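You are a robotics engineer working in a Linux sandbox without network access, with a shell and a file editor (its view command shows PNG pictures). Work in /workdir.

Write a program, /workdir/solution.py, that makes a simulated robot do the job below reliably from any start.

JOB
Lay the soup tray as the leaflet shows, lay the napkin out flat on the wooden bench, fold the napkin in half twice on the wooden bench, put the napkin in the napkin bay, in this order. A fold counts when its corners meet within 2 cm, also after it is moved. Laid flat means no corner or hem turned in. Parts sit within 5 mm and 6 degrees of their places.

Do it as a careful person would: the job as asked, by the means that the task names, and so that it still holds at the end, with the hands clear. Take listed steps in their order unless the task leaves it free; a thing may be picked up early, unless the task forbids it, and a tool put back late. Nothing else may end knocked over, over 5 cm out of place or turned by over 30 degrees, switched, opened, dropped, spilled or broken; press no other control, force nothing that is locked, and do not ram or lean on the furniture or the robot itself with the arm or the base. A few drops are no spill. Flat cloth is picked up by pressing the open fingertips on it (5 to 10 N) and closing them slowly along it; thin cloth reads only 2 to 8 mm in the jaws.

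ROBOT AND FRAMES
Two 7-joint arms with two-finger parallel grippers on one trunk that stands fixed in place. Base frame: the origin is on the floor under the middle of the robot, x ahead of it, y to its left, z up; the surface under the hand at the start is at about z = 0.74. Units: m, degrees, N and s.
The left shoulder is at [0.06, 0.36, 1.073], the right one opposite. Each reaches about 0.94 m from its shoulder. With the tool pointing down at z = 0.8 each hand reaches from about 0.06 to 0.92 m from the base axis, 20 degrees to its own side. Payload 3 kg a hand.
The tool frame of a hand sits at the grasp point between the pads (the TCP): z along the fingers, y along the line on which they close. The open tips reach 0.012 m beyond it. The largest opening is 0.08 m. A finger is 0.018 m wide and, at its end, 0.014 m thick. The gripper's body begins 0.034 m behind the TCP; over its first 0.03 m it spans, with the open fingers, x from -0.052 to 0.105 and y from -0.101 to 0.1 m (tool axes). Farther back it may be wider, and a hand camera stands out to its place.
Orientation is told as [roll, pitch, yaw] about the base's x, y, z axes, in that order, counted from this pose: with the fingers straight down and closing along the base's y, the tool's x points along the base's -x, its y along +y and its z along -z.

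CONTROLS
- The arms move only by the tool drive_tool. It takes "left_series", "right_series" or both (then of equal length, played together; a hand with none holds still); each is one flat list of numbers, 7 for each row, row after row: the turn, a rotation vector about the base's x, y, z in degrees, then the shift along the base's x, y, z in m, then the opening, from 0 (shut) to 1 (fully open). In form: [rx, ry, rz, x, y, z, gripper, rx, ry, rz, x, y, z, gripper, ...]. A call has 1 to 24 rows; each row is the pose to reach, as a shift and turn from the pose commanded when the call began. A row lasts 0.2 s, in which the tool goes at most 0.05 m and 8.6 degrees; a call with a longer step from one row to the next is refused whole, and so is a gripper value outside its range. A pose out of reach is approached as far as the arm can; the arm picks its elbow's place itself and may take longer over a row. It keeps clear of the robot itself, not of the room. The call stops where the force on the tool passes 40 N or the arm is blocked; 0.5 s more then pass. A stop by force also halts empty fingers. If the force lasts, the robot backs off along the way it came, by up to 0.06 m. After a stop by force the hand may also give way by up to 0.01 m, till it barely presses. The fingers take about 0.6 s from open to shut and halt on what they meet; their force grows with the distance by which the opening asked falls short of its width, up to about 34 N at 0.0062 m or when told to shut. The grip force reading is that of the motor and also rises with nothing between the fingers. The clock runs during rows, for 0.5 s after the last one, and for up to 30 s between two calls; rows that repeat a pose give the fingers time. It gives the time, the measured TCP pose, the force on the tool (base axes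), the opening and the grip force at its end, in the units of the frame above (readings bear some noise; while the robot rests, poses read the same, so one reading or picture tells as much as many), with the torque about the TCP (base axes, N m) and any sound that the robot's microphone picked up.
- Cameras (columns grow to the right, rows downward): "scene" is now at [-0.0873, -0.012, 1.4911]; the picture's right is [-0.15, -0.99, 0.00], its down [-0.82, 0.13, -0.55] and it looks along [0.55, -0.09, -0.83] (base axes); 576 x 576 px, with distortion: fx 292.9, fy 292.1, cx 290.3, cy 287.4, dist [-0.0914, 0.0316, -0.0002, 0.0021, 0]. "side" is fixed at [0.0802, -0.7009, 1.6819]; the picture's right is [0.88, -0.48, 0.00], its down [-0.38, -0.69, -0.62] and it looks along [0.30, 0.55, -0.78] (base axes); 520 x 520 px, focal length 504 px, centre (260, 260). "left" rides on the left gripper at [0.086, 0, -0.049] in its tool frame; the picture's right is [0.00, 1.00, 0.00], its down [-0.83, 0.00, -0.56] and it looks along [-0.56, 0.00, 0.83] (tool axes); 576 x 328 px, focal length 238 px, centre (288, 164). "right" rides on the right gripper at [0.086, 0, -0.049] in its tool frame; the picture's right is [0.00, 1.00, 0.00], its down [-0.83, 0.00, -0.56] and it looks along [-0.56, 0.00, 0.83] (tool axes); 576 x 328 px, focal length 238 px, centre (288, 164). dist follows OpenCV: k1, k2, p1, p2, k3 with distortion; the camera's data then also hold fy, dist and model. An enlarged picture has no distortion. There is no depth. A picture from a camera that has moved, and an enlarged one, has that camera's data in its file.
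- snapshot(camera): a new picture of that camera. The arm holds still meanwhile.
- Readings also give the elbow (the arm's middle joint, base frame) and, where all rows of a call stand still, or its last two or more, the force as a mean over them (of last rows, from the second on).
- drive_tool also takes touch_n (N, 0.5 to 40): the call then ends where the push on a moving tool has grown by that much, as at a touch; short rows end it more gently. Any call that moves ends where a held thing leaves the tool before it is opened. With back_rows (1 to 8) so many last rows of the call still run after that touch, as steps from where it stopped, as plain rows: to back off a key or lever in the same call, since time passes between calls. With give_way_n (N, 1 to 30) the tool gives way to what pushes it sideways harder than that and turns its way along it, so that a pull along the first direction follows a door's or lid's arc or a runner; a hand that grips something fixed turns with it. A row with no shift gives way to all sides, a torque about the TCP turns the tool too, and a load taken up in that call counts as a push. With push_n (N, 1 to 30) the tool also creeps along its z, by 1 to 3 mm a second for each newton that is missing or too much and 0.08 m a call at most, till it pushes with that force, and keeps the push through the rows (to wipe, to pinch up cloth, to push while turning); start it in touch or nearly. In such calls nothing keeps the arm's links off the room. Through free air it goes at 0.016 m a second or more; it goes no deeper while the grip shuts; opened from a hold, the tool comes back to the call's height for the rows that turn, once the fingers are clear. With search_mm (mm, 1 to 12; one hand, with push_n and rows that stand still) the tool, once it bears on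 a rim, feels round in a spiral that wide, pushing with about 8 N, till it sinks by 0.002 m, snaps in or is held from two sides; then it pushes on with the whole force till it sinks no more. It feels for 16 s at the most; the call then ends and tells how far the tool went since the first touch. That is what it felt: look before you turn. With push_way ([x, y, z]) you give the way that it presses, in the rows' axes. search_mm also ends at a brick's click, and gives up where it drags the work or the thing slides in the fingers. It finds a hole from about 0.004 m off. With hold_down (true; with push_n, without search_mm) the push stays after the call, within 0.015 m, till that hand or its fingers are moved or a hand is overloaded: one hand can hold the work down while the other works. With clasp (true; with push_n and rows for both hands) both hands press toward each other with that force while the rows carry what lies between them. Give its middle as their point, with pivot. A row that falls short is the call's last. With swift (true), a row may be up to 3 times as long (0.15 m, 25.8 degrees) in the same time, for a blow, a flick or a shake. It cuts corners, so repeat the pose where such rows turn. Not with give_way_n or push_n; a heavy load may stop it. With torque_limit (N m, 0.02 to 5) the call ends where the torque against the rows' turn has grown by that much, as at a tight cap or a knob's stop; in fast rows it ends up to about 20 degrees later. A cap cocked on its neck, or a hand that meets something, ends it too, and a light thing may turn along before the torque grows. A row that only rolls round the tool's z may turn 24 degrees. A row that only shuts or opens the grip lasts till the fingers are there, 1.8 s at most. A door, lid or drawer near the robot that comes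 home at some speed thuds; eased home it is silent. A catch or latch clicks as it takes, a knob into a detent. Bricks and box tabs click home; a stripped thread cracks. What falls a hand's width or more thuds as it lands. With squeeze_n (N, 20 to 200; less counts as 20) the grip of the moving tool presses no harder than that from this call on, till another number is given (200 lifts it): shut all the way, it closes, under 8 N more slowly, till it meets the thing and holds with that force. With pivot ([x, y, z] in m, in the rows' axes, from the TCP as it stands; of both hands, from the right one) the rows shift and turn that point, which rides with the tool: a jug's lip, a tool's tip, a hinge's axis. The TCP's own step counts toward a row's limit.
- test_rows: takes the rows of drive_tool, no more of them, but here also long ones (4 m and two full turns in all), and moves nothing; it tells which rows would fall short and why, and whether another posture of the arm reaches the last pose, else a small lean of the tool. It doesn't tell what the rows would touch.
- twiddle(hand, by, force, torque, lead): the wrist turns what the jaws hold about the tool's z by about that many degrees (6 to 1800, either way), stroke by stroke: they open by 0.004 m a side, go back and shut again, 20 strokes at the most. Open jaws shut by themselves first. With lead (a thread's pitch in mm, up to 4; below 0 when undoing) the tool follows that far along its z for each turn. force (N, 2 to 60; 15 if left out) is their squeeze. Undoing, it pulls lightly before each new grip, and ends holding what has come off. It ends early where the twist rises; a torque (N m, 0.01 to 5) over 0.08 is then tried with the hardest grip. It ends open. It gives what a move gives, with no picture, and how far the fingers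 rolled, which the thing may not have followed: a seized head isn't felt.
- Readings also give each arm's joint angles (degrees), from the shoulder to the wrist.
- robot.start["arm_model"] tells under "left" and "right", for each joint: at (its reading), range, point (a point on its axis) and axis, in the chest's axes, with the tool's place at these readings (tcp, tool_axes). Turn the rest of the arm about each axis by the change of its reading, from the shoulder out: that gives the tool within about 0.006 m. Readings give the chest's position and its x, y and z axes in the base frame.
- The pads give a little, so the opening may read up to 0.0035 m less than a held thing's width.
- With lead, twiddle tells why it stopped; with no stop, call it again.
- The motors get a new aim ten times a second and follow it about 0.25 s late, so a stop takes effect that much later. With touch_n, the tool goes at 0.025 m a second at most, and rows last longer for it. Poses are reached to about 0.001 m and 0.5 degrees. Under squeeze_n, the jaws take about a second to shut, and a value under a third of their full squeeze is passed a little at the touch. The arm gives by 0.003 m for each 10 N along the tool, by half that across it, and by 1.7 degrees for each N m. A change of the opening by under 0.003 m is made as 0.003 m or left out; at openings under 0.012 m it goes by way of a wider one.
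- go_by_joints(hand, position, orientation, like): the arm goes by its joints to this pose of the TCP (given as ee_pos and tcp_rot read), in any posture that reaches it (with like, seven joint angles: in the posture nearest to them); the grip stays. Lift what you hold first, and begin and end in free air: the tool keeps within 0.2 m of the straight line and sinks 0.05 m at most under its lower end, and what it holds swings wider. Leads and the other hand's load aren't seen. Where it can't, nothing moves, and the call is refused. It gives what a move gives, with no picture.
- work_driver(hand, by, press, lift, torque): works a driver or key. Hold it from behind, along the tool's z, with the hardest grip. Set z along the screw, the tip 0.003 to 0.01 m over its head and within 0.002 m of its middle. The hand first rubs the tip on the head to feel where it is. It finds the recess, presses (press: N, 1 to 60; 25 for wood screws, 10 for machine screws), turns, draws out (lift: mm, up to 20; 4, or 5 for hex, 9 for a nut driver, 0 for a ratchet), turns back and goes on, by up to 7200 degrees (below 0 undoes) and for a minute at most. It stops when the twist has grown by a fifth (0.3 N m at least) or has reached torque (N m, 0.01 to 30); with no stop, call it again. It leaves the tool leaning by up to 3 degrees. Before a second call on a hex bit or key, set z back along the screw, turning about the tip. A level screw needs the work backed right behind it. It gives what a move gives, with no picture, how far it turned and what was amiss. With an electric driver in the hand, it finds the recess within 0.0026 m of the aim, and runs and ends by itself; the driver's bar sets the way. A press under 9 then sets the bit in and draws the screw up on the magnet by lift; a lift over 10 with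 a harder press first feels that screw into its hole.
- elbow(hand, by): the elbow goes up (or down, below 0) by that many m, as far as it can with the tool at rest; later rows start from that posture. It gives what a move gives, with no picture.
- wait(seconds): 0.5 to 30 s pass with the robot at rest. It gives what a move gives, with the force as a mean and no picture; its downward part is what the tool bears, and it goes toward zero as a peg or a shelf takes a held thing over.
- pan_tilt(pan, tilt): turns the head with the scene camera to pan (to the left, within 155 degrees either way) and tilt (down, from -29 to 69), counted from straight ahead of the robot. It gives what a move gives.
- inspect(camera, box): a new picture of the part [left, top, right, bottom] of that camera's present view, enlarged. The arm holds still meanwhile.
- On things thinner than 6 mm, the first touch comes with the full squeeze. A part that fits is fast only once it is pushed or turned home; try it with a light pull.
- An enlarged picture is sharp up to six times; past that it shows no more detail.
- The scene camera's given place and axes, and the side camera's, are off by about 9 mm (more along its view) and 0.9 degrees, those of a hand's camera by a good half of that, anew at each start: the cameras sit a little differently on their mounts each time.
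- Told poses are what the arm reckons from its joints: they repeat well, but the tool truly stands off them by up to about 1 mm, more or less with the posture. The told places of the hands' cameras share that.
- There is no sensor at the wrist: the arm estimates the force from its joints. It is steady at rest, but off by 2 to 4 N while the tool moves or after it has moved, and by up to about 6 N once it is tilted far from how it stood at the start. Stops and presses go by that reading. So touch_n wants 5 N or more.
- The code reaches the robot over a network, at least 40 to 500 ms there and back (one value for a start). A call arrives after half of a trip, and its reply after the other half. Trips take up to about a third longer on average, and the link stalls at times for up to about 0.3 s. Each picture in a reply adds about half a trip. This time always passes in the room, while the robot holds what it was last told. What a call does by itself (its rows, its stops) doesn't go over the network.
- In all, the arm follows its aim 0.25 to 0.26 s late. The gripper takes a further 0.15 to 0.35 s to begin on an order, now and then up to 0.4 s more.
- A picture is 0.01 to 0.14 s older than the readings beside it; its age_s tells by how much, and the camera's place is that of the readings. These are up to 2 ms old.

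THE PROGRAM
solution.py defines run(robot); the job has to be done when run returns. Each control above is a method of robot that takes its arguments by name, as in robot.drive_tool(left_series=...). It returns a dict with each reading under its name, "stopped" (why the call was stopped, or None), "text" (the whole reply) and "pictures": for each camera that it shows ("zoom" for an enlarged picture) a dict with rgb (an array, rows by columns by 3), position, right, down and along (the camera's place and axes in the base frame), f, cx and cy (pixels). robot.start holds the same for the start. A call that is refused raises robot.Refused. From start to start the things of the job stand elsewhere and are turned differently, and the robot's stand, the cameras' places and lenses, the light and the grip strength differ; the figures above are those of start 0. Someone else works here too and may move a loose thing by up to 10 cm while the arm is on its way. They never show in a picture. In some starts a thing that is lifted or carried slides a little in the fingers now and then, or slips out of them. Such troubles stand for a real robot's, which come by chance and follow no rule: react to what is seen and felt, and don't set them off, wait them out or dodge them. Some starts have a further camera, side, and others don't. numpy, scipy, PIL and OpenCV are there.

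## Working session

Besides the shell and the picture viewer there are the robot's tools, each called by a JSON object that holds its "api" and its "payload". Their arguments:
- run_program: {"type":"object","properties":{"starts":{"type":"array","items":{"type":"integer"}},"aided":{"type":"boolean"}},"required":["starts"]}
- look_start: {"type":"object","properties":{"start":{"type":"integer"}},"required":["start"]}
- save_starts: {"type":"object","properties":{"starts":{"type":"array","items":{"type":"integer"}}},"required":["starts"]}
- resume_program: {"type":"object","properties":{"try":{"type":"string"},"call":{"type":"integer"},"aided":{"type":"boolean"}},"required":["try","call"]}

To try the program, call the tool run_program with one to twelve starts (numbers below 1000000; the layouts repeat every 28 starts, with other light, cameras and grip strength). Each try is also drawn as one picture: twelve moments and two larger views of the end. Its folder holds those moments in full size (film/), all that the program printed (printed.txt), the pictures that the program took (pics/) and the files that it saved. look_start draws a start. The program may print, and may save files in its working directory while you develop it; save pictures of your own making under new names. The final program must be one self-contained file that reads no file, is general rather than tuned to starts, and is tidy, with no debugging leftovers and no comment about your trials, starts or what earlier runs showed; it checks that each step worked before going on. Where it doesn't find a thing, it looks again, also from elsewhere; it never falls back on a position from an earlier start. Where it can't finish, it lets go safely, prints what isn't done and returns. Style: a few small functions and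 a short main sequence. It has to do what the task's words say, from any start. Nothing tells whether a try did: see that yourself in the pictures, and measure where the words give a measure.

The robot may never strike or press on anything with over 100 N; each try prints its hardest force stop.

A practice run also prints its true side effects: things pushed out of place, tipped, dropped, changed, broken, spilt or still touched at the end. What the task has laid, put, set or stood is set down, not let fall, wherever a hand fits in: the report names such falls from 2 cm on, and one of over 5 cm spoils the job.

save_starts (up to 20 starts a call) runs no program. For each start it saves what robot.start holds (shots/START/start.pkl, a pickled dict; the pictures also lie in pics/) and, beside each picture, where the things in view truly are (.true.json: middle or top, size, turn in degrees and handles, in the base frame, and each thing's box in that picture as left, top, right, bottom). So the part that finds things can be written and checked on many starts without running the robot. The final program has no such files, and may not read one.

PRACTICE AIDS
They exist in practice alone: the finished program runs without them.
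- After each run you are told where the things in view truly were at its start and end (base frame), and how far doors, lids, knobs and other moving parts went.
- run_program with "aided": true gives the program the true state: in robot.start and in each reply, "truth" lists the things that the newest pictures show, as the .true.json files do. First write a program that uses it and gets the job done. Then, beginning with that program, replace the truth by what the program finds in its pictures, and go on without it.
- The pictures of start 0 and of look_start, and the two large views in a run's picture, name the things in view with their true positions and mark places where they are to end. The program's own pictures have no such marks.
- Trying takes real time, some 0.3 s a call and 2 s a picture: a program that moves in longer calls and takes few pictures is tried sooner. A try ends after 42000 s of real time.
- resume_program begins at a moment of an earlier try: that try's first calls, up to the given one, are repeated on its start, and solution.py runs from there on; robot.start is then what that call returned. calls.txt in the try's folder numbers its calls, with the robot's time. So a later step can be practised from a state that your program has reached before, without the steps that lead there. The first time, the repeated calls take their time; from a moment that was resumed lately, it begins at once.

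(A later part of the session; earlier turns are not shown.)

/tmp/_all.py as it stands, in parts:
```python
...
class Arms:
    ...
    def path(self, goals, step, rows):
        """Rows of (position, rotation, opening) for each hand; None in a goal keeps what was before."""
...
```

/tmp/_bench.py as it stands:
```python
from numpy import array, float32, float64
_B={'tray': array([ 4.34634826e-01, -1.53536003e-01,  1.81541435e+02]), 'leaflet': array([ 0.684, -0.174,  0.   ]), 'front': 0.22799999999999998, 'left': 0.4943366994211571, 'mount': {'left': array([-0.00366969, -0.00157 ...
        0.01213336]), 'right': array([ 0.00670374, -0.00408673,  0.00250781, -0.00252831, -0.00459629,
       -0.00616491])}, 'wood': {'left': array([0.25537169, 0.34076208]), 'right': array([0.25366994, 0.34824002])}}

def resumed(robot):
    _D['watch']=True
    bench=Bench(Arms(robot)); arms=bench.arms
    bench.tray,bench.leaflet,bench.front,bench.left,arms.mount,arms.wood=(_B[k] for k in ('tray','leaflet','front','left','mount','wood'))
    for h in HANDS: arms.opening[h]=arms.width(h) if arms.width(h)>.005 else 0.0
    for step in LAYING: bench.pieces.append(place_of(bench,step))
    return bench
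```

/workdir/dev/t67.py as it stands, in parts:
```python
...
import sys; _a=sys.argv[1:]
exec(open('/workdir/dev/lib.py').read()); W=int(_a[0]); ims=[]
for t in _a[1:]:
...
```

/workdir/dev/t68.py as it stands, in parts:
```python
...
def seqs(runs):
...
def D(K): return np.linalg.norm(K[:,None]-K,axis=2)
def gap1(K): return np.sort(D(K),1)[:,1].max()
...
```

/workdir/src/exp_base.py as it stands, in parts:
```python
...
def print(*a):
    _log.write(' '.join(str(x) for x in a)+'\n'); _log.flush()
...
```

```bash
cd /workdir && cat part/70_napkin.py part/82_spreading.py
```

```text
# ---------------------------------------------------------------- seeing the napkin

SIDE, PIXEL = 0.30, 0.001


def line_through(points):
    """The line that fits these points best, in homogeneous form."""
    dx, dy, x, y = cv2.fitLine(np.float32(points * 1000), cv2.DIST_HUBER, 2, 0.01, 0.01)[:, 0]
    return np.cross([x / 1000, y / 1000, 1], [dx, dy, 0])


class Sheet:
    """The napkin as seen from straight above. Its outline runs anticlockwise, in steps of 4 mm."""

    def __init__(self, view, middle, z):
        self.view, self.z, self.corner = view, z, np.asarray(middle[:2]) - 0.4
        tint, free = (ground(view, image, z, self.corner, (800, 800), PIXEL) for image in (view.tint, view.free))
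        self.white = ramp(tint[..., 0], 0.8, 0.2).astype(np.float32)
        red = cv2.morphologyEx(np.uint8((tint[..., 0] > 0.4) & (tint[..., 1] < 0.05)) & free, cv2.MORPH_OPEN, np.ones((3, 3)))
        cloth = (tint[..., 0] - 2 * tint[..., 1] > 0.36) & cv2.dilate(red, disc(0.014)) & free
        cloth = cv2.morphologyEx(cloth, cv2.MORPH_CLOSE, disc(0.014))
        rim = max(cv2.findContours(cloth, cv2.RETR_EXTERNAL, cv2.CHAIN_APPROX_NONE)[0], key=cv2.contourArea, default=np.zeros((1, 1, 2), int))
        self.mask = cv2.fillPoly(np.zeros_like(cloth), [rim], 1)
        self.share = self.mask.sum() * (PIXEL / SIDE) ** 2
        self.whole = not (cv2.dilate(self.mask, disc(0.008)) > free).any()
        rim = gaussian_filter1d(self.corner + PIXEL * rim[:, 0, ::-1], 2.5, axis=0, mode="wrap")
        run = np.r_[0, np.cumsum(np.linalg.norm(np.diff(rim, axis=0), axis=1))]
        self.outline = np.array([np.interp(np.arange(0, run[-1] + 1e-6, 0.004), run, rim[:, k]) for k in (0, 1)]).T
        self.inward = unit(np.roll(self.outline, -2, 0) - np.roll(self.outline, 2, 0))[:, ::-1] * [-1, 1]
        self.middle = (self.outline.min(0) + self.outline.max(0)) / 2

    def sample(self, image, xy):
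        return map_coordinates(image, np.moveaxis((xy - self.corner) / PIXEL, -1, 0), order=1)

    def enlarged(self, arms, xy, reach):
        """What lies within reach of this place, from an enlarged picture of the left camera, which has not moved since."""
        pixels = self.view.project(np.array([at(xy + reach * towards(a), self.z) for a in range(0, 360, 45)]))
        part = np.clip([pixels.min(0), pixels.max(0)], 0, self.view.free.shape[::-1])
        require(np.ptp(part, axis=0).min() > 20, "the napkin's corner is not to be seen")
        return Sheet(arms.look("left", [int(value) for value in part.ravel()]), xy, self.z)

    def bluntness(self, xy, out):
        """The tip that the corner about here, which points along out, would have if it were sharp, and how far it falls short of that."""
        points = self.corner + PIXEL * np.argwhere(self.mask)
        points = points[np.linalg.norm(points - xy, axis=1) < 0.06]
        require(len(points), "the napkin's corner is not to be seen")
        axes, reach = towards(heading(out) + np.array([-45, 45])).T, (points @ out).max()
        tip = (points[points @ out > reach - 0.01] @ axes.T).max(0) @ axes
        return tip, tip @ out - reach

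    def hems(self):
        """How much each place of the outline is a hem: red at first, with a white line running along behind."""
        depths = np.arange(0.008, 0.043, 0.002)
        inward = unit(gaussian_filter1d(self.inward, 2, axis=0, mode="wrap"))
        across = self.sample(self.white * self.mask, self.outline[:, None] + depths[:, None] * inward[:, None])
        across = uniform_filter1d(across, 10, axis=0, mode="wrap")
        return ramp(across[:, depths > 0.024].max(1) - across[:, depths < 0.021].max(1), 0.2, 0.5)

    def grain(self):
        """How much each place of the outline runs along the lines of the pattern."""
        dx, dy = np.gradient(cv2.GaussianBlur(self.white, (0, 0), 2)) * cv2.erode(self.mask, disc(0.012))
        size, bearing = np.hypot(dx, dy), 4 * np.arctan2(dy, dx)
        total, cos, sin = (self.sample(cv2.GaussianBlur(size * part, (0, 0), 12), self.outline + 0.02 * self.inward)
                           for part in (1, np.cos(bearing), np.sin(bearing)))
        bearing = 4 * np.arctan2(*gaussian_filter1d(self.inward, 3, axis=0, mode="wrap").T[::-1])
        return ramp((cos * np.cos(bearing) + sin * np.sin(bearing)) / (total + 1e-6), 0.1, 0.5)

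    def tips(self):
        """The square corners of the outline that look like the napkin's own: {place in the outline: point}."""
        outline, depths, tips = self.outline, np.arange(0.006, 0.058, 0.002), {}
        lines = [np.exp(-((depths - margin) / 0.005) ** 2) for margin in np.arange(0.024, 0.043, 0.003)]
        jut = ((np.roll(outline, 8, 0) / 2 + np.roll(outline, -8, 0) / 2 - outline) * self.inward).sum(1)
        for k in np.flatnonzero((jut > 0.012) & (jut == maximum_filter1d(jut, 11, mode="wrap"))):
            ahead, behind = (outline[(k + way * np.array([3, 7, 12])) % len(outline)] for way in (1, -1))
            a, b = unit(ahead[2] - ahead[0]), unit(behind[2] - behind[0])
            if 55 < angle(a, b) < 125:
                point = ahead[1] + a * np.linalg.solve(np.c_[a, -b], behind[1] - ahead[1])[0]
                white = self.sample(self.white * self.mask, point + depths[:, None, None] * a + depths[:, None] * b)
                if max(np.corrcoef(white.ravel(), np.maximum.outer(p, q).ravel())[0, 1] for p in lines for q in lines) > 0.62:
                    tips[k] = point
        return tips

    def corner_near(self, xy, ways):
        """The corner about here between the edges that face these two ways, or None."""
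        axes = towards(np.array(ways)).T
        near = (self.outline - xy) @ axes.T
        near = near[abs(near).max(1) < 0.08]
        tip = near[near.sum(1).argmax()] if len(near) else np.ones(2)
        return xy + near[np.linalg.norm(near - tip, axis=1) < 0.009].max(0) @ axes if abs(tip).max() < 0.05 else None

    def corners(self, line):
        """The corners of the quadrangle that fits the outline, anticlockwise; the first side runs about along line."""
        slope = -cv2.minAreaRect(np.float32(self.outline * [1000, -1000]))[2]
        slope += 90 * round((line - slope) / 90)
        lines = []
        for a in slope + np.arange(0, 360, 90):
            along, depth = (self.outline @ np.array([towards(a), towards(a + 90)]).T).T
            along, depth = ramp(along, along.min(), along.max()), ramp(depth, depth.min(), depth.max())
            lines.append(line_through(self.outline[(abs(along - 0.5) < 0.36) & (depth < 0.4)]))
        crossings = np.cross(np.roll(lines, 1, axis=0), lines)
        return crossings[:, :2] / crossings[:, 2:]


def make_way(bench, xy):
    """Take the right hand well aside if the left one is to work at a place on its side."""
    if xy[1] < 0.08:
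        bench.rest("right")


def look_at_napkin(bench, xy, span=0.42):
    """The napkin as the left camera shows it from above, sought from this place on."""
    for place in (xy, (0.75, bench.left - 0.2), (0.45, bench.left - 0.22), bench.tray, (0.8, bench.left - 0.25)):
        for _ in range(5):
            make_way(bench, place)
            yaw, slant = (30, 5) if place[1] < -0.05 else (0, np.clip((place[0] - 0.55) * 120, 0, 30))
            view = bench.view("left", place[:2] + 0.1 * span * towards(yaw), span, yaw, slant)
            sheet = Sheet(view.without(bench.pieces), place, FLOOR if bench.is_on_tray(place) else BENCH + 0.001)
            note_sheet(sheet)  # DEV
            if sheet.share < 0.06:
                break
            if sheet.whole and distance(sheet.middle, place) < 0.12:
                return sheet
            place, span = sheet.middle + 0.5 * (not sheet.whole) * (sheet.middle - place[:2]), min(span + 0.03, 0.5)
        else:
            return sheet
    raise Unfinished("the napkin was not found")


# ---------------------------------------------------------------- spreading the napkin

# A corner bends about CREASE from its tip. The way of the fingers that unbend it: how far in from there, and how high.
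CREASE = 0.0134
LEAF = [(0, 0.045), (0, 0.0025), (0.008, 0.029), (0.05, 0.06), (0.1, 0.04), (0.11, 0.016)]


def sides_of(corners):
    return np.linalg.norm(np.roll(corners, -1, 0) - corners, axis=1)


def flaws(sheet):
    """The worst flaw of the nearly flat napkin's outline, where 1 is the limit."""
    corners, hems = sheet.corners(90), sheet.hems()
    apart = np.linalg.norm(corners[:, None] - sheet.outline, axis=2)
    tucked = 1 - uniform_filter1d(np.where(apart.min(0) > 0.035, hems, 1), 12, mode="wrap").min()
    notch = (((np.roll(sheet.outline, 7, 0) + np.roll(sheet.outline, -7, 0)) / 2 - sheet.outline) * -sheet.inward).sum(1).max()
    note("flat?", sheet.share, sides_of(corners), apart.min(1), hems.mean(), tucked, notch)  # DEV
    return max((1.02 - sheet.share) / 0.04, (SIDE - sides_of(corners).min()) / 0.013, apart.min(1).max() / 0.013,
               tucked / 0.55, notch / 0.0062, (1 - hems.mean()) / 0.1)


def look_at_corner(bench, xy, out):
    """The tip that the corner here should have and how far it falls short of that, as seen from a little outside."""
    def cost(option):
        span, spin = option
        return awkwardness(relief, {"left": viewpoint(target, span, yaw, 18, spin)}) + 20 * span - 0.2 * towards(yaw + spin + 30)[0]

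    relief, target, yaw = bench.relief(), at(xy - 0.02 * out, BENCH), heading(-out)
    span, spin = min(itertools.product((0.24, 0.3, 0.36, 0.44), range(0, 360, 20)), key=cost)
    sheet = Sheet(bench.view("left", target, span, yaw, 18, spin=spin).without(bench.pieces), xy, BENCH + 0.001)
    tip, gap = sheet.enlarged(bench.arms, target[:2], 0.07).bluntness(xy, out)
    note_ear(sheet.view, xy, tip, gap, out)  # DEV
    return tip, gap


def unbend(bench, tip, out):
    """Take a corner that stands up between the fingers and turn a leaf of the napkin over by it, which bends it the other way."""
    def leaf(hand, yaw, lean):
        return [{hand: fingertips(tip - (CREASE + run) * out, z + 0.00016 * abs(lean), tool(heading(out) + yaw, lean))} for run, z in LEAF]

    def cost(option):
        return max(awkwardness(relief, poses) for poses in leaf(*option)) + abs(option[2]) / 8 + 3 * (option[0] == "right")

    arms, relief = bench.arms, bench.relief()
    option = min(itertools.product(HANDS, (90, 270), (0, -10, 10, -20, 20)), key=cost)
    note("unbend", tip, option, cost(option))  # DEV
    require(cost(option) < 14, "the napkin's corner is out of reach")
    hand, (above, down, *way) = option[0], leaf(*option)
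    if hand == "right":
        bench.rest("left")
    hover(bench, above, 0.028)
    require(not arms.go(down, step=0.01, hold=1), "the hand cannot get to the napkin")
    arms.go({hand: (None, None, 0.008)}, rows=5)
    arms.shut([hand])
    note_cloth(arms, "ear shut")  # DEV
    require(holding(arms), "the napkin's corner is turned under")
    arms.go(*way, step=0.015, hold=2)
    arms.go(*way[::-1], step=0.015, hold=1)
    arms.go({hand: (None, None, 0.03)}, rows=3, hold=1)
    withdraw(bench)


def mend_corner(bench, xy, out, limit):
    """Unbend this corner if it falls short by more than limit. Returns whether it is seen to lie flat."""
    try:
        for tries_left in (2, 1, 0):
            tip, gap = look_at_corner(bench, xy, out)
            if gap < limit or gap > 0.017 or not tries_left:
                return gap < limit
            unbend(bench, tip, out)
    except Unfinished as trouble:
        note("TROUBLE", trouble)  # DEV
        withdraw(bench)
        return False


def dog_ears(bench, sheet, limit):
    """The corners of the nearly flat napkin that cannot be brought to lie flat."""
    corners = sheet.corners(90)
    return [xy for xy in corners if not mend_corner(bench, xy, unit(xy - corners.mean(0)), limit)]


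def snug(sheet, hold):
    """The hold, moved across its line till each hand is at the edge of the cloth."""
    depths, inward = np.arange(-0.012, 0.03, 0.001), -towards(hold.way)
    left, right = (xy + depths[sheet.sample(sheet.mask, xy + depths[:, None] * inward).argmax()] * inward for xy in hold.ends.values())
    return Hold((left + right) / 2, hold.line + (heading(left - right) - hold.line + 180) % 360 - 180, hold.side, distance(left, right) / 2)


def choose_hold(bench, sheet, ease, failed, lays, ears):
    """The best hold on one hem: wide, at corners, and rather not on the hem that these last lays were made by or at a dog-ear.

    Returns it and the ways, counted from its line, that the corners in it face; or None.
    """
    relief, points, count = bench.relief(), sheet.outline.copy(), len(sheet.outline)
    is_tip = np.zeros(count, bool)
    for k, point in sheet.tips().items():
        points[np.arange(k - 2, k + 3) % count], is_tip[np.arange(k - 2, k + 3) % count] = point, True
    first, steps = (index.ravel() for index in np.mgrid[0:count, 36:min(count // 2, 82) + 1])
    final = (first + steps) % count
    a, b = points[first], points[final]
    chords, along = np.linalg.norm(b - a, axis=1), unit(b - a)
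    inward = along[:, ::-1] * [-1, 1]
    sums = np.cumsum(np.tile(np.maximum(sheet.hems(), 0.65 * sheet.grain()), 2))
    score = ramp((sums[first + steps - 5] - sums[first + 5]) / (steps - 10), 0.35, 0.9)
    score *= (0.004 * steps < 1.04 * chords) & (chords < 1.03 * SIDE)
    for end, index, way in ((a, first, 1), (b, final, -1)):
        score *= (unit(points[(index + 6 * way) % count] - end) * way * along).sum(1) > 0.93
        for depth in (0.012, PLEAT + FOOT + 0.008):
            score *= sheet.sample(sheet.mask, end + 0.008 * way * along + depth * inward) > 0
    is_whole = is_tip[first] & is_tip[final] & (abs(chords - SIDE) < 0.018)
    score = np.maximum(score, 0.7 * is_whole * (sheet.share > 0.85))
    score *= chords + 0.07 * is_tip[first] * (is_tip[final] | (along @ towards(68) > 0)) + 0.07 * is_tip[final] + 0.2 * is_whole
    if lays:
        score *= np.where(inward @ towards(lays[-1].way) < -0.8, np.where(is_whole, 0.8, 0.55) ** len(lays), 1)
    for xy in ears:
        score *= np.where(np.minimum(*np.linalg.norm([a - xy, b - xy], axis=2)) < 0.05, 0.5, 1)
    for hold in failed:
        score *= (np.linalg.norm((a + b) / 2 - hold.middle, axis=1) > 0.025) | (abs(chords / 2 - INSET - hold.half) > 0.02)
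    best, seen = (0.04, None), set()
    for k in np.argsort(-score)[:np.count_nonzero(score)]:
        if score[k] > best[0] and (key := (first[k] // 3, final[k] // 3)) not in seen:
            seen.add(key)
            hold = Hold.between(a[k], b[k], INSET)
            cost = hold_effort(relief, hold)
            value = score[k] * ease[hold.side, hold.half > 0.12] * (1 - cost / 28)
            if value > best[0] and cost < 20 and is_free(bench, relief, np.array([a[k], b[k]]), 0.005):
                best = value, (snug(sheet, hold), [90 + 90 * side * hold.side for side, index in ((-1, first[k]), (1, final[k])) if is_tip[index]])
    note("choice", best[0], best[1] and (str(best[1][0]), best[1][1], hold_effort(relief, best[1][0])), is_tip.sum() // 5)  # DEV
    return best[1]


def lay_crowding(relief, end):
    """How near the hands come to other things, the left wrist to its shoulder and the arms to each other, in a lay at this end."""
    steps = [*SLOPE[2:], (-0.03, 0.04, -34), *LANDING, (0.01, 0.008, 0, FULLY_OPEN)]
    crowding = max(relief.crowding(hand_points(step[3] if step[3:] else 0) @ rotation.T + position)
                   for step in steps for position, rotation in end.poses(*step).values())
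    crowding += 4 * ramp(end.half, 0.12, 0.08) * ramp(end.line, 50, 20)
    return crowding + 60 * max(0.345 - off_left_shoulder(*end.poses(*SLOPE[-1])["left"]), 0)


def plan_lay(relief, squares, hold, corners):
    """The cost and place of the best lay by this hold: one that leaves the hem wanted next, that at a held corner, within reach."""
    options, wide, best = [], hold.half > 0.12, (np.inf, None)
    shifts = [(np.cos(np.radians(corners[0])), 0), (0, 5), (-1, 8)] if len(corners) == 1 else [(0, 0), (-1, 3)]
    for hems in squares:
        for way, (cost, hem, halving) in hems.items():
            folding = min(halving, hems[(way + 90) % 360][2] + 6)
            beside = min(hems[round(hem.line + a) % 360][0] for a in corners or (0, 180))
            opposite = min(hems[(way + 180) % 360][0], 22)
            later = 0.5 * opposite + 0.5 * min(folding, 20) if wide else 0.2 * opposite + 0.5 * min(beside, 22)
            for shift, extra in shifts[:1 if wide else 3] if hem.side == hold.side and cost < 25 else ():
                end = hold.within(hem, shift)
                options.append((hold_effort(relief, end) + hang_effort(end, -SWEEP) + later + extra, (hem, shift)))
    for cost, place in sorted(options, key=lambda option: option[0]):
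        if cost < best[0] and (crowding := max(lay_crowding(relief, end.within(*place)) for end in (hold, widest(hold)))) < 20:
            best = min(best, (cost + 2 * crowding, place), key=lambda option: option[0])
    note("ends", [(best[1] and str(hold.within(*best[1])), best[0])])  # DEV
    return best


def ease_of_lays(relief, squares):
    """How well, from 0 to 1, the napkin can be laid by a hem on either side of it, held narrowly or at full width."""
    return {(side, half > 0.12): ramp(plan_lay(relief, squares, Hold((0, 0), 90, side, half), [])[0], 75, 20)
            for side in (-1, 1) for half in (0.09, 0.139)}


def lay_by_two(bench, squares, hold, corners, over):
    """Lift the napkin by its hem and draw it out on the bench, with over on its other face. Returns where that hem lies now."""
    arms, (cost, place) = bench.arms, plan_lay(bench.relief(), squares, hold.reversed() if over else hold, corners)
    require(cost < 70, "there is no room on the bench for the napkin")
    if len(corners) == 2 and hold.half > 0.125:
        hover(bench, hold.wider(-0.025).astride(0.08), GAPE)
        hold = aim_at_corners(bench, hold)
    else:
        hover(bench, hold.astride(0.045), GAPE)
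    hold = take(arms, hold, towards(hold.way))
    hold = hold.reversed() if over else hold
    carry(arms, hold, hold.within(*place), -AMIDST, HANG)
    end = draw_taut(arms, hold.within(*place), -AMIDST).within(*place)
    shake(arms, end, -AMIDST)
    require(not arms.go(end.poses(-SWEEP, HANG), step=0.03, hold=2), "the napkin could not be carried")
    note_cloth(arms, "settled")  # DEV
    arms.go(*(end.poses(*step) for step in SLOPE), step=0.035)
    require(has_brought(arms, end.poses(*SLOPE[-1]), 0.025), "the napkin could not be drawn out")
    set_down(arms, end)
    return end


def kite_pose(head, way, back, z):
    """The left hand's pose so far back from where it lays the napkin's head."""
    return fingertips(head - back * towards(way), z, tool(way % 180 - 90))


def plan_kite(bench):
    """The place and the way to which one hand best draws the napkin, so that both can then take a hem beside its head."""
    def cost(kite):
        head, way = kite
        right, left = head - 0.28 * towards(way + np.array([20, -20])).T
        hems = [min(hold_effort(relief, hem), 20) for hem in (Hold.between(right, head, 0.03), Hold.between(head, left, 0.03))]
        at_head, at_tail = (effort(relief, {"left": kite_pose(head, way, back, 0.01)}) for back in (0, 0.33))
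        hanging = stretch("left", *eased("left", *kite_pose(head, way, 0.41, 0.41)))
        return sum(hems) + 2 * at_head + min(at_tail, 20) / 2 + 10 * hanging ** 2 + 6 * (way > 180)

    relief, shape = bench.relief(), np.array([(0.03, 0), (-0.12, 0.06), (-0.12, -0.06), (-0.25, 0.11), (-0.25, -0.11), (-0.33, -0.08), (-0.39, 0)])
    kites = [(np.array([x, bench.left - y]), way) for x in np.arange(0.47, 0.8, 0.03) for y in np.arange(0.05, 0.5, 0.03)
             for way in (*range(30, 101, 10), *range(220, 281, 10))]
    kites = [(head, way) for head, way in kites if is_free(bench, relief, on_tray([*head, way], shape), 0.01)]
    require(kites, "there is no room on the bench for the napkin")
    note("kite", min(kites, key=cost), min(map(cost, kites)))  # DEV
    return min(kites, key=cost)


def choose_pinch(bench, sheet, shunned):
    """The left hand's pose for a pinch at a corner of the cloth, or else at its edge, but on the tray in its middle."""
    def cost(option):
        xy, extra, (position, rotation) = option
        return (effort(relief, {"left": (position - 0.008 * UP, rotation)}) + extra - 10 * distance(xy, sheet.middle)
                + sum(8 * ramp(distance(xy, place), 0.16, 0.04) for place in shunned))

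    relief, tips, options = bench.relief(), sheet.tips(), []
    places = [(sheet.outline[k] + 0.028 * sheet.inward[k], 4 * (k not in tips)) for k in [*tips, *range(0, len(sheet.outline), 6)]]
    if bench.is_on_tray(sheet.middle):
        places = [(sheet.middle + 0.02 * towards(a), 0) for a in range(0, 360, 45)]
    for xy, extra in places:
        if sheet.sample(sheet.mask, xy + 0.012 * towards(np.arange(0, 360, 60)).T).all() and xy[0] > bench.front + 0.03 and xy[1] < bench.left - 0.03:
            z, bearing = 0.016 + 0.008 * bench.is_on_tray(xy), heading(xy - SHOULDER["left"][:2])
            options += [(xy, extra + abs(lean) / 20, fingertips(xy, z, tool(bearing + yaw, lean)))
                        for yaw, lean in ((0, 0), (-60, 0), (-120, 0), (60, 0), (0, -12), (0, -20), (0, 14), (0, 26), (-170, 20), (-170, 30))]
    require(options, "the napkin lies where it cannot be picked up")
    note("by one", min(map(cost, options)), min(options, key=cost)[:2])  # DEV
    return min(options, key=cost)[2]


def lay_by_one(bench, pose, head, way):
    """Lift the napkin with the left hand and draw it out along way, up to the place for its head."""
    arms, length = bench.arms, 0.39
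    hover(bench, {"left": pose}, 0.04)
    pinch(arms, ["left"], np.zeros(2))
    middle = head - length / 2 * towards(way)
    lift = [(pose[0] + (length + 0.03 if bench.is_on_tray(pose[0]) else 0.1) * UP, pose[1]),
            (at(pose[0][:2] + 0.3 * (middle - pose[0][:2]), BENCH + length + 0.05), pose[1])]
    slope = [kite_pose(head, way, z, z) for z in (length + 0.02, 0.3, 0.2, 0.1, 0.008)]
    stopped = arms.go(*({"left": eased("left", *step)} for step in lift + slope[:1]), step=0.04, hold=2)
    require(not stopped and not arms.go(*({"left": eased("left", *step)} for step in slope[1:]), step=0.04), "the napkin could not be carried")
    press(arms, ["left"])
    work_fingers(arms, ["left"], 0.04, np.zeros(2))


def spread(bench, squares, near):
    """Lay the napkin out again and again, each time by a longer stretch of hem, till it lies flat.

    A corner that keeps turning under is brought to the top by turning the napkin over.
    Returns the napkin and the hold on the hem that was laid last, if any.
    """
    (head, way), ease = plan_kite(bench), ease_of_lays(bench.relief(), squares)
    holds, shunned, lays, most, stalled, eared = [], [], [], 0, 0, False
    for tries in range(80):
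        sheet, ears, lenience = look_at_napkin(bench, near), [], 0.4 * ramp(tries, 14, 30)
        if sheet.share > 0.95:
            ears, sheet = dog_ears(bench, sheet, 0.007 + lenience / 200), look_at_napkin(bench, sheet.middle)
        if sheet.share > 0.95 and flaws(sheet) < 1 + lenience and not ears:
            if min(hold_effort(bench.relief(), hold) for hold in creases(sheet.corners(90))) < 14:
                return sheet, lays[-1] if lays else None
        require(_D["sim"] < _D.get("limit", 1e9), "out of practice time")  # DEV
        most, stalled = (sheet.share, 0) if sheet.share > most + 0.05 else (most, stalled + (not holds))
        over = bool(ears and eared) and len(holds) < 3
        eases = {(-side if over else side, wide): value for (side, wide), value in ease.items()}
        choice = choose_hold(bench, sheet, eases, holds[:-2], lays, ears) if stalled < (10 if sheet.share > 0.8 else 4) else None
        try:
            if choice:
                holds.append(choice[0])
                note("OVER", over, eared)  # DEV
                end = lay_by_two(bench, squares, *choice, over)
                lays = lays + [end] if lays and towards(choice[0].way) @ towards(lays[-1].way) > 0.8 else [end]
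                holds, shunned, near = [], [], end.middle - SIDE / 2 * towards(end.way)
                eared, most = (False, 0) if over else (eared or bool(ears), most)
            else:
                pose = choose_pinch(bench, sheet, shunned)
                shunned.append(pose[0])
                lay_by_one(bench, pose, head, way)
                holds, shunned, lays, near, most, eared = [], [head], [], head - 0.16 * towards(way), 0, False
        except Unfinished as trouble:
            note("TROUBLE", trouble)  # DEV
            near = sheet.middle
        withdraw(bench)
    raise Unfinished("the napkin could not be laid flat")
```

```bash
cd /workdir && cat dev/hooks.py dev/cloth_run.py dev/full_run.py dev/res.sh; cat dev/t68.py; ls runs | tail -15
```

```text
# ---- dev hooks
import time as _time, pickle as _pickle, os as _os
np.set_printoptions(suppress=True, precision=4, linewidth=200)
_KIND={'straw bowl stand':'stand','clay soup bowl':'bowl','soup bowl lid':'lid','sauce dish':'dish','cork coaster':'coaster','red clay tumbler':'tumbler','salt shaker':'shaker'}
_D={'log':None,'truth':[],'n':0,'t0':_time.time(),'sim':0,'calls':0}
def _fmt(x):
    if isinstance(x,(float,np.floating)): return '%.4g'%x
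    if isinstance(x,(tuple,list)): return '('+' '.join(_fmt(y) for y in x)+')'
    if isinstance(x,np.ndarray): return '['+' '.join(_fmt(y) for y in np.round(x.astype(float),4).ravel())+']'
    return str(x)
def note(*a):
    line=' '.join(_fmt(x) for x in a)
    if _os.environ.get('OFFLINE'):
        if _os.environ['OFFLINE']=='1': print(line)
        return
    if _D['log'] is None: _D['log']=open('log.txt','a')
    _D['log'].write(line+'\n'); _D['log'].flush()
def note_move(arms,path,origin,options):
    s=arms.state; _D['sim']=s['time_s']
    note('  go t=%.1f r=%d'%(s['time_s'],_time.time()-_D['t0']),s['stopped'] or '',options or '',*[(h[0],np.array(s[h+'_ee_pos']),np.array(s[h+'_tcp_rot']),'err',round(1000*np.linalg.norm(s[h+'_ee_pos']-origin[h][0]),1),np.array(s[h+'_contact_force']),s[h+'_gripper_width'],s[h+'_grip_force']) for h in path])
def note_view(arms,hand,reply,view):
    _D['n']+=1; _D['truth']=reply.get('truth') or []
    note('  view',_D['n'],hand,np.array(arms.state[hand+'_joint angles']))
    pic=dict(view.picture); pic['rgb']=cv2.imencode('.png',pic['rgb'])[1]
    pic.update(tcp=arms.pose(hand),width=arms.width(hand),mount=arms.mount[hand],wood=arms.wood[hand],truth=_D['truth'],hand=hand)
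    _pickle.dump(pic,open('view%03d.pkl'%_D['n'],'wb'))
def _true(piece):
    T=[t for t in _D['truth'] if _KIND.get(t['name'])==piece.kind]
    if not T: return ''
    t=min(T,key=lambda t:distance(t['centre'],piece.middle))
    return 'true err %s tilt %s'%(_fmt(((piece.middle-t['centre'])*1000).round(1)),t['tilt'])
def note_piece(tag,piece,before=None):
    note(' ',tag,piece.kind,piece.middle,'tilt %.1f m %.2f c %.2f'%(piece.tilt(),piece.match,getattr(piece,'colour',-1)),'' if before is None else ('moved',((piece.middle-before.middle)*1000).round(1)),_true(piece))
def note_tray(tag,tray,quality,mount=None):
    T=[t for t in _D['truth'] if t['name']=='soup tray']
    note(' ',tag,tray,'q %.2f'%quality,'' if mount is None else np.r_[np.degrees(mount[:3]),mount[3:]*1000].round(2),T and (T[0]['centre'],T[0]['yaw']))
def note_leaflet(L):
    T=[t for t in _D['truth'] if 'leaflet' in t['name']]
    note('  leaflet',L,T and L-np.r_[T[0]['centre'][:2]-.0965*towards(T[0]['yaw']+90),T[0]['yaw']+90])
def note_held(arms,held,seen):
    s=seen.within(*arms.pose('right')); T=[t for t in _D['truth'] if _KIND.get(t['name'])==held.kind]
    p,R=arms.pose('right')
    tr=T and ((min((np.array(t['centre']) for t in T),key=lambda c:distance(c,seen.middle))-p)@R-held.middle)*1000
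    note('  held',held.kind,'seen-model',((s.middle-held.middle)*1000).round(1),'turn %.1f m %.2f'%(angle(s.axis,held.axis),seen.match),'true-model',tr if len(T)==0 else tr.round(1))
def _nap():
    T=[t for t in _D['truth'] if t['name']=='napkin']
    if not T: return 'napkin unseen'
    K=np.array(T[0]['own_corners']); _D['K']=K
    d=[int(round(1000*np.linalg.norm(K[i]-K[j]))) for i,j in ((0,1),(1,2),(2,3),(3,0),(0,2),(1,3))]
    return 'NAP open %.2f top %.3f d %s K %s'%(T[0]['lies_open'],T[0]['top_z'],d,(K*1000).round().astype(int).tolist())
def note_sheet(sheet):
    note(' sheet v%d share %.3f whole %d'%(_D['n'],sheet.share,sheet.whole),sheet.middle,_nap())
def note_cloth(arms,tag):
    if not _D.get('watch'): return note(' ',tag,[arms.width(h) for h in HANDS])
    r=arms.robot.snapshot(camera='scene'); _D['truth']=r.get('truth') or []
    note(' ',tag,[arms.width(h) for h in HANDS],_nap())
def _snap(arms,tag,cams):
    _D['k']=_D.get('k',0)+1
    for c in cams:
        r=arms.robot.snapshot(camera=c); cv2.imwrite('s%03d_%s_%s.jpg'%(_D['k'],tag.replace(' ','_'),c[0]),r['pictures'][c]['rgb'][...,::-1])
def _off(hold):
    K=_D['K']; out=[]
    for h,c in hold.corners().items():
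        k=K[np.argsort(np.linalg.norm(K[:,:2]-c,axis=1))[:2]]
        out.append([(int(1000*(q[:2]-c)@towards(hold.way)),int(1000*(q[:2]-c)@towards(hold.line)),int(1000*(q[2]-BENCH))) for q in k if distance(q,c)<0.1])
    return out
def note_snap(arms,tag,end=None,cams=HANDS):
    if _D.get('watch') and tag in _D.get('snaps',()): _snap(arms,tag,cams)
    if tag in ('low','down') and tag not in _D.get('snaps',()): return
    note_cloth(arms,tag)
    if end is not None and 'K' in _D and _D.get('watch'): note('  OFF',_off(end))
def note_corners(hold,corners):
    _nap(); K=_D.get('K')
    note('  corners',*[None if c is None else ('moved',((c-e)*1000).round(0),'err',None if K is None else ((c-K[np.linalg.norm(K[:,:2]-c,axis=1).argmin(),:2])*1000).round(0)) for c,e in zip(corners,hold.corners().values())])
def note_fold(n):
    note('STAGE',n,'t=%d'%_D['sim'],_nap())
def note_strip(bench,end):
    if not _D.get('watch'): return
    arms=bench.arms
    arms.go({h:(at(arms.pose(h)[0],BENCH+0.06),) for h in HANDS})
    arms.go(end.wider(-0.025).astride(0.07),hold=1)
    for h in HANDS: bench.look(h)
    note('STRIPVIEWS',_D['n']-1,_D['n'],str(end),_nap())
def note_quarter(bench,corners):
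    if not _D.get('watch') or 'K' not in _D: return
    c=corners[np.linalg.norm(corners-np.median(_D['K'],0)[:2],axis=1).argmin()]
    with contextlib.suppress(Unfinished):
        v=bench.view('left',c,0.2,30 if c[1]<-0.05 else 0,5); p=v.project(np.array([at(c+0.07*towards(a),FLOOR+.01) for a in range(0,360,45)]))
        bench.arms.look('left',[int(x) for x in np.clip([p.min(0),p.max(0)],0,(576,328)).ravel()]); note('  cornerzoom',_D['n'],_nap())
def enough_lays():
    _D['flats']=_D.get('flats',0)+1; note('FLAT',_D['flats'])
    return _D['flats']>=_D.get('want',1) or _D['sim']>_D.get('limit',1e9)-130

def note_step(bench,name):
    note('STEP',name,'t=%d'%_D['sim'])
    if name.startswith('lay the tray'): _pickle.dump(dict(tray=bench.tray,leaflet=bench.leaflet,front=bench.front,left=bench.left,mount=bench.arms.mount,wood=bench.arms.wood),open('bench.pkl','wb'))
def note_ears(corners,gaps):
    _nap(); K=_D.get('K')
    note('EARS v%d'%_D['n'],[(round(1000*g,1),None if K is None else int(1000*np.linalg.norm(K[:,:2]-c,axis=1).min())) for c,g in zip(corners,gaps)])
def note_ear(view,xy,tip,gap,out):
    _nap(); K=_D.get('K'); e=view.eye-at(xy,BENCH); s=''
    if K is not None:
        j=np.linalg.norm(K[:,:2]-xy,axis=1).argmin()
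        s='K%d z%.0f in%.0f across%.0f short%.0f'%(j,1000*(K[j,2]-BENCH),1000*(tip-K[j,:2])@out,1000*np.cross(out,tip-K[j,:2]),303-500*sum(np.linalg.norm(K[j]-K[(j+i)%4]) for i in (1,3)))
    note('EAR v%d gap %.1f out%.0f'%(_D['n'],1000*gap,np.degrees(np.arctan2(e[:2]@out,e[2]))),s,'vs quad',((tip-xy)*1000).round(0))
import re as _re
def start_no(robot):
    m=_re.search(r'start(\d+)',_os.getcwd())
    key=tuple(np.round(robot.start['left_ee_pos'],3))
    return int(m[1]) if m else _STARTS.get(key,0)
def setup(robot):
    _D['watch']=True
    bench=Bench(Arms(robot))
    robot.pan_tilt(pan=22,tilt=52)
    bench.rest("right"); bench.find_tray("left"); bench.find_edges(); bench.rest("left")
    bench.find_tray("right"); bench.find_leaflet(); bench.travel("right",*STANDBY)
    for step in LAYING: bench.pieces.append(place_of(bench,step))
    _pickle.dump(dict(tray=bench.tray,leaflet=bench.leaflet,front=bench.front,left=bench.left,mount=bench.arms.mount,wood=bench.arms.wood),open('bench.pkl','wb'))
    return bench
_look=look_at_napkin
def look_at_napkin(bench,xy,span=0.42):
    sheet=_look(bench,xy,span)
    if span<0.35 and sheet.share<0.6:
        p=sheet.view.project(np.c_[sheet.outline,np.full(len(sheet.outline),BENCH+.005)]); a,b=p.min(0)-12,p.max(0)+12
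        with contextlib.suppress(Exception): bench.arms.look('left',[int(max(a[0],0)),int(max(a[1],0)),int(min(b[0],576)),int(min(b[1],328))]); note('  zoom',_D['n'])
    return sheet
def run(robot):
    global PLEAT,FOOT
    s=start_no(robot); note('start',s,_os.getcwd())
    _D['limit']=1250; _D['snaps']=('in bay',)
    bench=setup(robot)
    try:
        while _D['sim']<_D['limit']-330: serve_napkin(bench); note('DONE')
    except Unfinished as trouble: note('UNFINISHED',trouble)
    except Exception:
        import traceback; note('CRASH',traceback.format_exc())
_ORDER=[0,1,3,5,7,11,12,13,15,20,21,22]
_STARTS={(0.496, 0.175, 1.02): 0, (0.518, 0.177, 1.041): 1, (0.601, 0.231, 1.052): 2, (0.539, 0.196, 1.068): 3, (0.577, 0.224, 1.039): 4, (0.5, 0.152, 0.999): 5, (0.602, 0.341, 1.073): 6, (0.406, 0.056, 1.067): 7, (0.508, 0.179, 1.046): 8, (0.632, 0.28, 1.065): 9, (0.546, 0.287, 1.076): 10, (0.437, 0.278, 1.038): 11, (0.613, 0.281, 1.048): 12, (0.541, 0.272, 1.045): 13, (0.594, 0.186, 0.999): 14, (0.601, 0.212, 1.014): 15, (0.477, 0.274, 1.029): 16, (0.605, 0.242, 1.035): 17, (0.596, 0.336, 0.978): 18, (0.629, 0.187, 1.016): 19, (0.54, 0.174, 1.031): 20, (0.581, 0.255, 1.047): 21, (0.65, 0.253, 1.061): 22, (0.619, 0.213, 0.978): 23, (0.637, 0.162, 1.003): 24, (0.577, 0.165, 1.036): 25, (0.564, 0.221, 0.999): 26, (0.492, 0.18, 1.069): 27}
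def start_no(robot):
    return _STARTS.get(tuple(float(x) for x in np.round(robot.start['left_ee_pos'],3)),0)
_run,_stand,_look,_put=run,stand_clear,look_at_napkin,put_in_bay
def look_at_napkin(bench,xy,span=0.42):
    sheet=_look(bench,xy,span)
    if span<0.35 and sheet.share<0.35:
        p=sheet.view.project(np.c_[sheet.outline,np.full(len(sheet.outline),BENCH+.005)]); a,b=p.min(0)-12,p.max(0)+12
        with contextlib.suppress(Exception): bench.arms.look('left',[int(max(a[0],0)),int(max(a[1],0)),int(min(b[0],576)),int(min(b[1],328))]); note('  zoom',_D['n'])
    return sheet
def stand_clear(bench):
    note('JOB END t=%d'%_D['sim'])
    try:
        while _D['sim']<_D['limit']-330 and bench.pieces and not bench.held and bench.left:
            serve_napkin(bench); note('DONE t=%d'%_D['sim'])
    except Unfinished as trouble: note('UNFINISHED',trouble)
    _stand(bench)
def run(robot):
    _D['watch']=True; _D['limit']=1900; s=start_no(robot); _D['snaps']=('in bay',); _D['c']=s
    note('start',s)
    robot.pan_tilt(pan=10,tilt=52)
    try: _run(robot); note('END')
    except Exception:
        import traceback; note('CRASH',traceback.format_exc())
_STARTS={(0.496, 0.175, 1.02): 0, (0.518, 0.177, 1.041): 1, (0.601, 0.231, 1.052): 2, (0.539, 0.196, 1.068): 3, (0.577, 0.224, 1.039): 4, (0.5, 0.152, 0.999): 5, (0.602, 0.341, 1.073): 6, (0.406, 0.056, 1.067): 7, (0.508, 0.179, 1.046): 8, (0.632, 0.28, 1.065): 9, (0.546, 0.287, 1.076): 10, (0.437, 0.278, 1.038): 11, (0.613, 0.281, 1.048): 12, (0.541, 0.272, 1.045): 13, (0.594, 0.186, 0.999): 14, (0.601, 0.212, 1.014): 15, (0.477, 0.274, 1.029): 16, (0.605, 0.242, 1.035): 17, (0.596, 0.336, 0.978): 18, (0.629, 0.187, 1.016): 19, (0.54, 0.174, 1.031): 20, (0.581, 0.255, 1.047): 21, (0.65, 0.253, 1.061): 22, (0.619, 0.213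, 0.978): 23, (0.637, 0.162, 1.003): 24, (0.577, 0.165, 1.036): 25, (0.564, 0.221, 0.999): 26, (0.492, 0.18, 1.069): 27}
#!/bin/bash
# res.sh RUN exp.py : dev build for a resume, with the bench of that run
cd /workdir
python - "$1" <<'P' > /tmp/_bench.py
import sys,pickle,glob,numpy as np
d=pickle.load(open(sorted(glob.glob('/workdir/runs/%s*'%sys.argv[1]),key=len)[0]+'/bench.pkl','rb'))
print('from numpy import array, float32, float64\n_B=%r'%{k:(v if not isinstance(v,np.floating) else float(v)) for k,v in d.items()})
print('''
def resumed(robot):
    _D['watch']=True
    bench=Bench(Arms(robot)); arms=bench.arms
    bench.tray,bench.leaflet,bench.front,bench.left,arms.mount,arms.wood=(_B[k] for k in ('tray','leaflet','front','left','mount','wood'))
    for h in HANDS: arms.opening[h]=arms.width(h) if arms.width(h)>.005 else 0.0
    for step in LAYING: bench.pieces.append(place_of(bench,step))
    return bench
''')
P
python build.py /tmp/_bench.py "${@:2}"
"""per fold sequence: S0 diagonals, ear readings, S1 gaps, S2/S3 gaps, heights and grips"""
import sys,re,glob,numpy as np
def seqs(runs):
  for r in runs:
    for d in sorted(glob.glob('/workdir/runs/%s_start*'%r)):
        cur=None; ears={}; v=0
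        for l in open(d+'/log.txt').read().splitlines():
            K=np.array(eval(m[1])) if (m:=re.search(r' K (\[\[.*\]\])',l)) else None
            if m:=re.match(r'  view (\d+)',l): v=int(m[1])
            if m:=re.match(r'EAR v(\d+) gap (\S+) out(\S+) K(\d) z(\S+)',l): ears[int(m[4])]=(float(m[2]),int(m[1]))
            if l.startswith('STAGE 0'):
                if cur: yield cur
                cur=dict(run=d.split('/')[-1],ears=dict(ears),K0=K,v0=v,face=[],trouble='')
            elif cur and l.startswith('STAGE'): cur['K'+l[6]]=K; cur['v'+l[6]]=v
            elif cur and l.startswith('  face') and 'K3' not in cur and not cur['trouble']: cur['face'].append(float(re.search(r'\((\S+)',l)[1])*1000)
            elif cur and l.startswith('TROUBLE') and not cur['trouble'] and not cur.get('done'): cur['trouble']=l[8:]
            elif cur and l.startswith(('DONE','STEP lay the nap')): cur['done']=1
        if cur: yield cur
def D(K): return np.linalg.norm(K[:,None]-K,axis=2)
def gap1(K): return np.sort(D(K),1)[:,1].max()
if __name__=='__main__':
  for c in seqs(sys.argv[1:]):
    if c.get('K1') is None: continue
    s='%-12s d13 %d g13 %s S1 %2d'%(c['run'].replace('start',''),D(c['K0'])[1,3],[c['ears'].get(k,(-1,))[0] for k in (1,3)],gap1(c['K1']))
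    for n in '23':
        if c.get('K'+n) is not None:
            K=c['K'+n]; s+=' |S%s v%d %2d xy%2d z%s'%(n,c['v'+n],D(K).max(),D(K[:,:2]).max(),','.join(str(int(z)) for z in K[:,2]-(740 if n=='2' else 746)))
    print(s,'w',c['face'],c['trouble'][4:18])
101_start48
101_start50
102_start1
103_start25
103_start32
103_start33
103_start35
103_start39
103_start40
103_start41
103_start44
103_start46
103_start48
103_start49
103_start50
```

```bash
cd /workdir && cat > dev/t69.py <<'E'
"""fold 2: which corner is inner, and which one is displaced"""
import sys; sys.path.insert(0,'/workdir/dev')
from t68 import *
import collections
st=collections.Counter()
for c in seqs(sys.argv[1:]):
    if c.get('K1') is None or c.get('K2') is None or gap1(c['K1'])>14: continue
    K,Q=c['K1'],c['K2']
    left=np.argsort(-K[:,1])[:2]; inner=left[K[left,2].argmax()]; outer=left[K[left,2].argmin()]
    right=[k for k in range(4) if k not in left]; l2=max(right,key=lambda k:K[k,2]); l1=min(right,key=lambda k:K[k,2])
    side=np.sign(K[:,0].mean()-c['K0'][:,0].mean())
    off=lambda k:(Q[k]-Q[l1]).astype(int).tolist()
    bad=D(Q).max()>20
    st[inner%2,bad]+=1
    print('%-8s inner K%d S2 %2d  l2 %s inner %s outer %s w %s %s'%(c['run'].replace('start',''),inner,D(Q).max(),off(l2),off(inner),off(outer),c['face'][:1],c['trouble'][4:14])) if bad or '-v' in sys.argv else 0
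print(st)
E
python dev/t69.py 083 085 087 089 092 095 097 099 101 103
```

```text
083_3    inner K3 S2 44  l2 [-5, 2, 1] inner [-39, 6, 2] outer [-8, 1, 33] w [2.0] 
089_49   inner K2 S2 24  l2 [-2, -5, 0] inner [-1, 3, 21] outer [-1, 3, 21] w [2.6] napkin did
092_26   inner K1 S2 89  l2 [0, 0, 0] inner [-48, -44, -1] outer [9, -87, 0] w [2.0] second fol
095_25   inner K1 S2 22  l2 [4, -1, 0] inner [-15, 11, 2] outer [-4, 2, 14] w [10.4] 
095_51   inner K3 S2 30  l2 [-1, 1, 1] inner [-26, 15, -1] outer [-5, 7, 1] w [2.3] 
101_32   inner K3 S2 46  l2 [-3, -5, 3] inner [-39, 25, 5] outer [-7, -6, 11] w [2.4] 
101_46   inner K0 S2 27  l2 [3, -2, 4] inner [-14, 7, 11] outer [-14, 7, 11] w [8.5] fingers mi
101_48   inner K1 S2 21  l2 [0, 1, 1] inner [-18, 6, 1] outer [2, 7, 10] w [2.2] 
103_35   inner K3 S2 167  l2 [0, 0, 0] inner [-11, 9, 30] outer [60, 156, 1] w [2.0] second fol
103_40   inner K3 S2 34  l2 [4, 2, 1] inner [-30, 8, 3] outer [-7, 10, 28] w [2.3] 
103_41   inner K1 S2 57  l2 [0, 0, 0] inner [-10, -15, 0] outer [-6, 35, 28] w [2.6] 
Counter({(np.int64(1), np.False_): 17, (np.int64(0), np.False_): 14, (np.int64(1), np.True_): 9, (np.int64(0), np.True_): 2})
```

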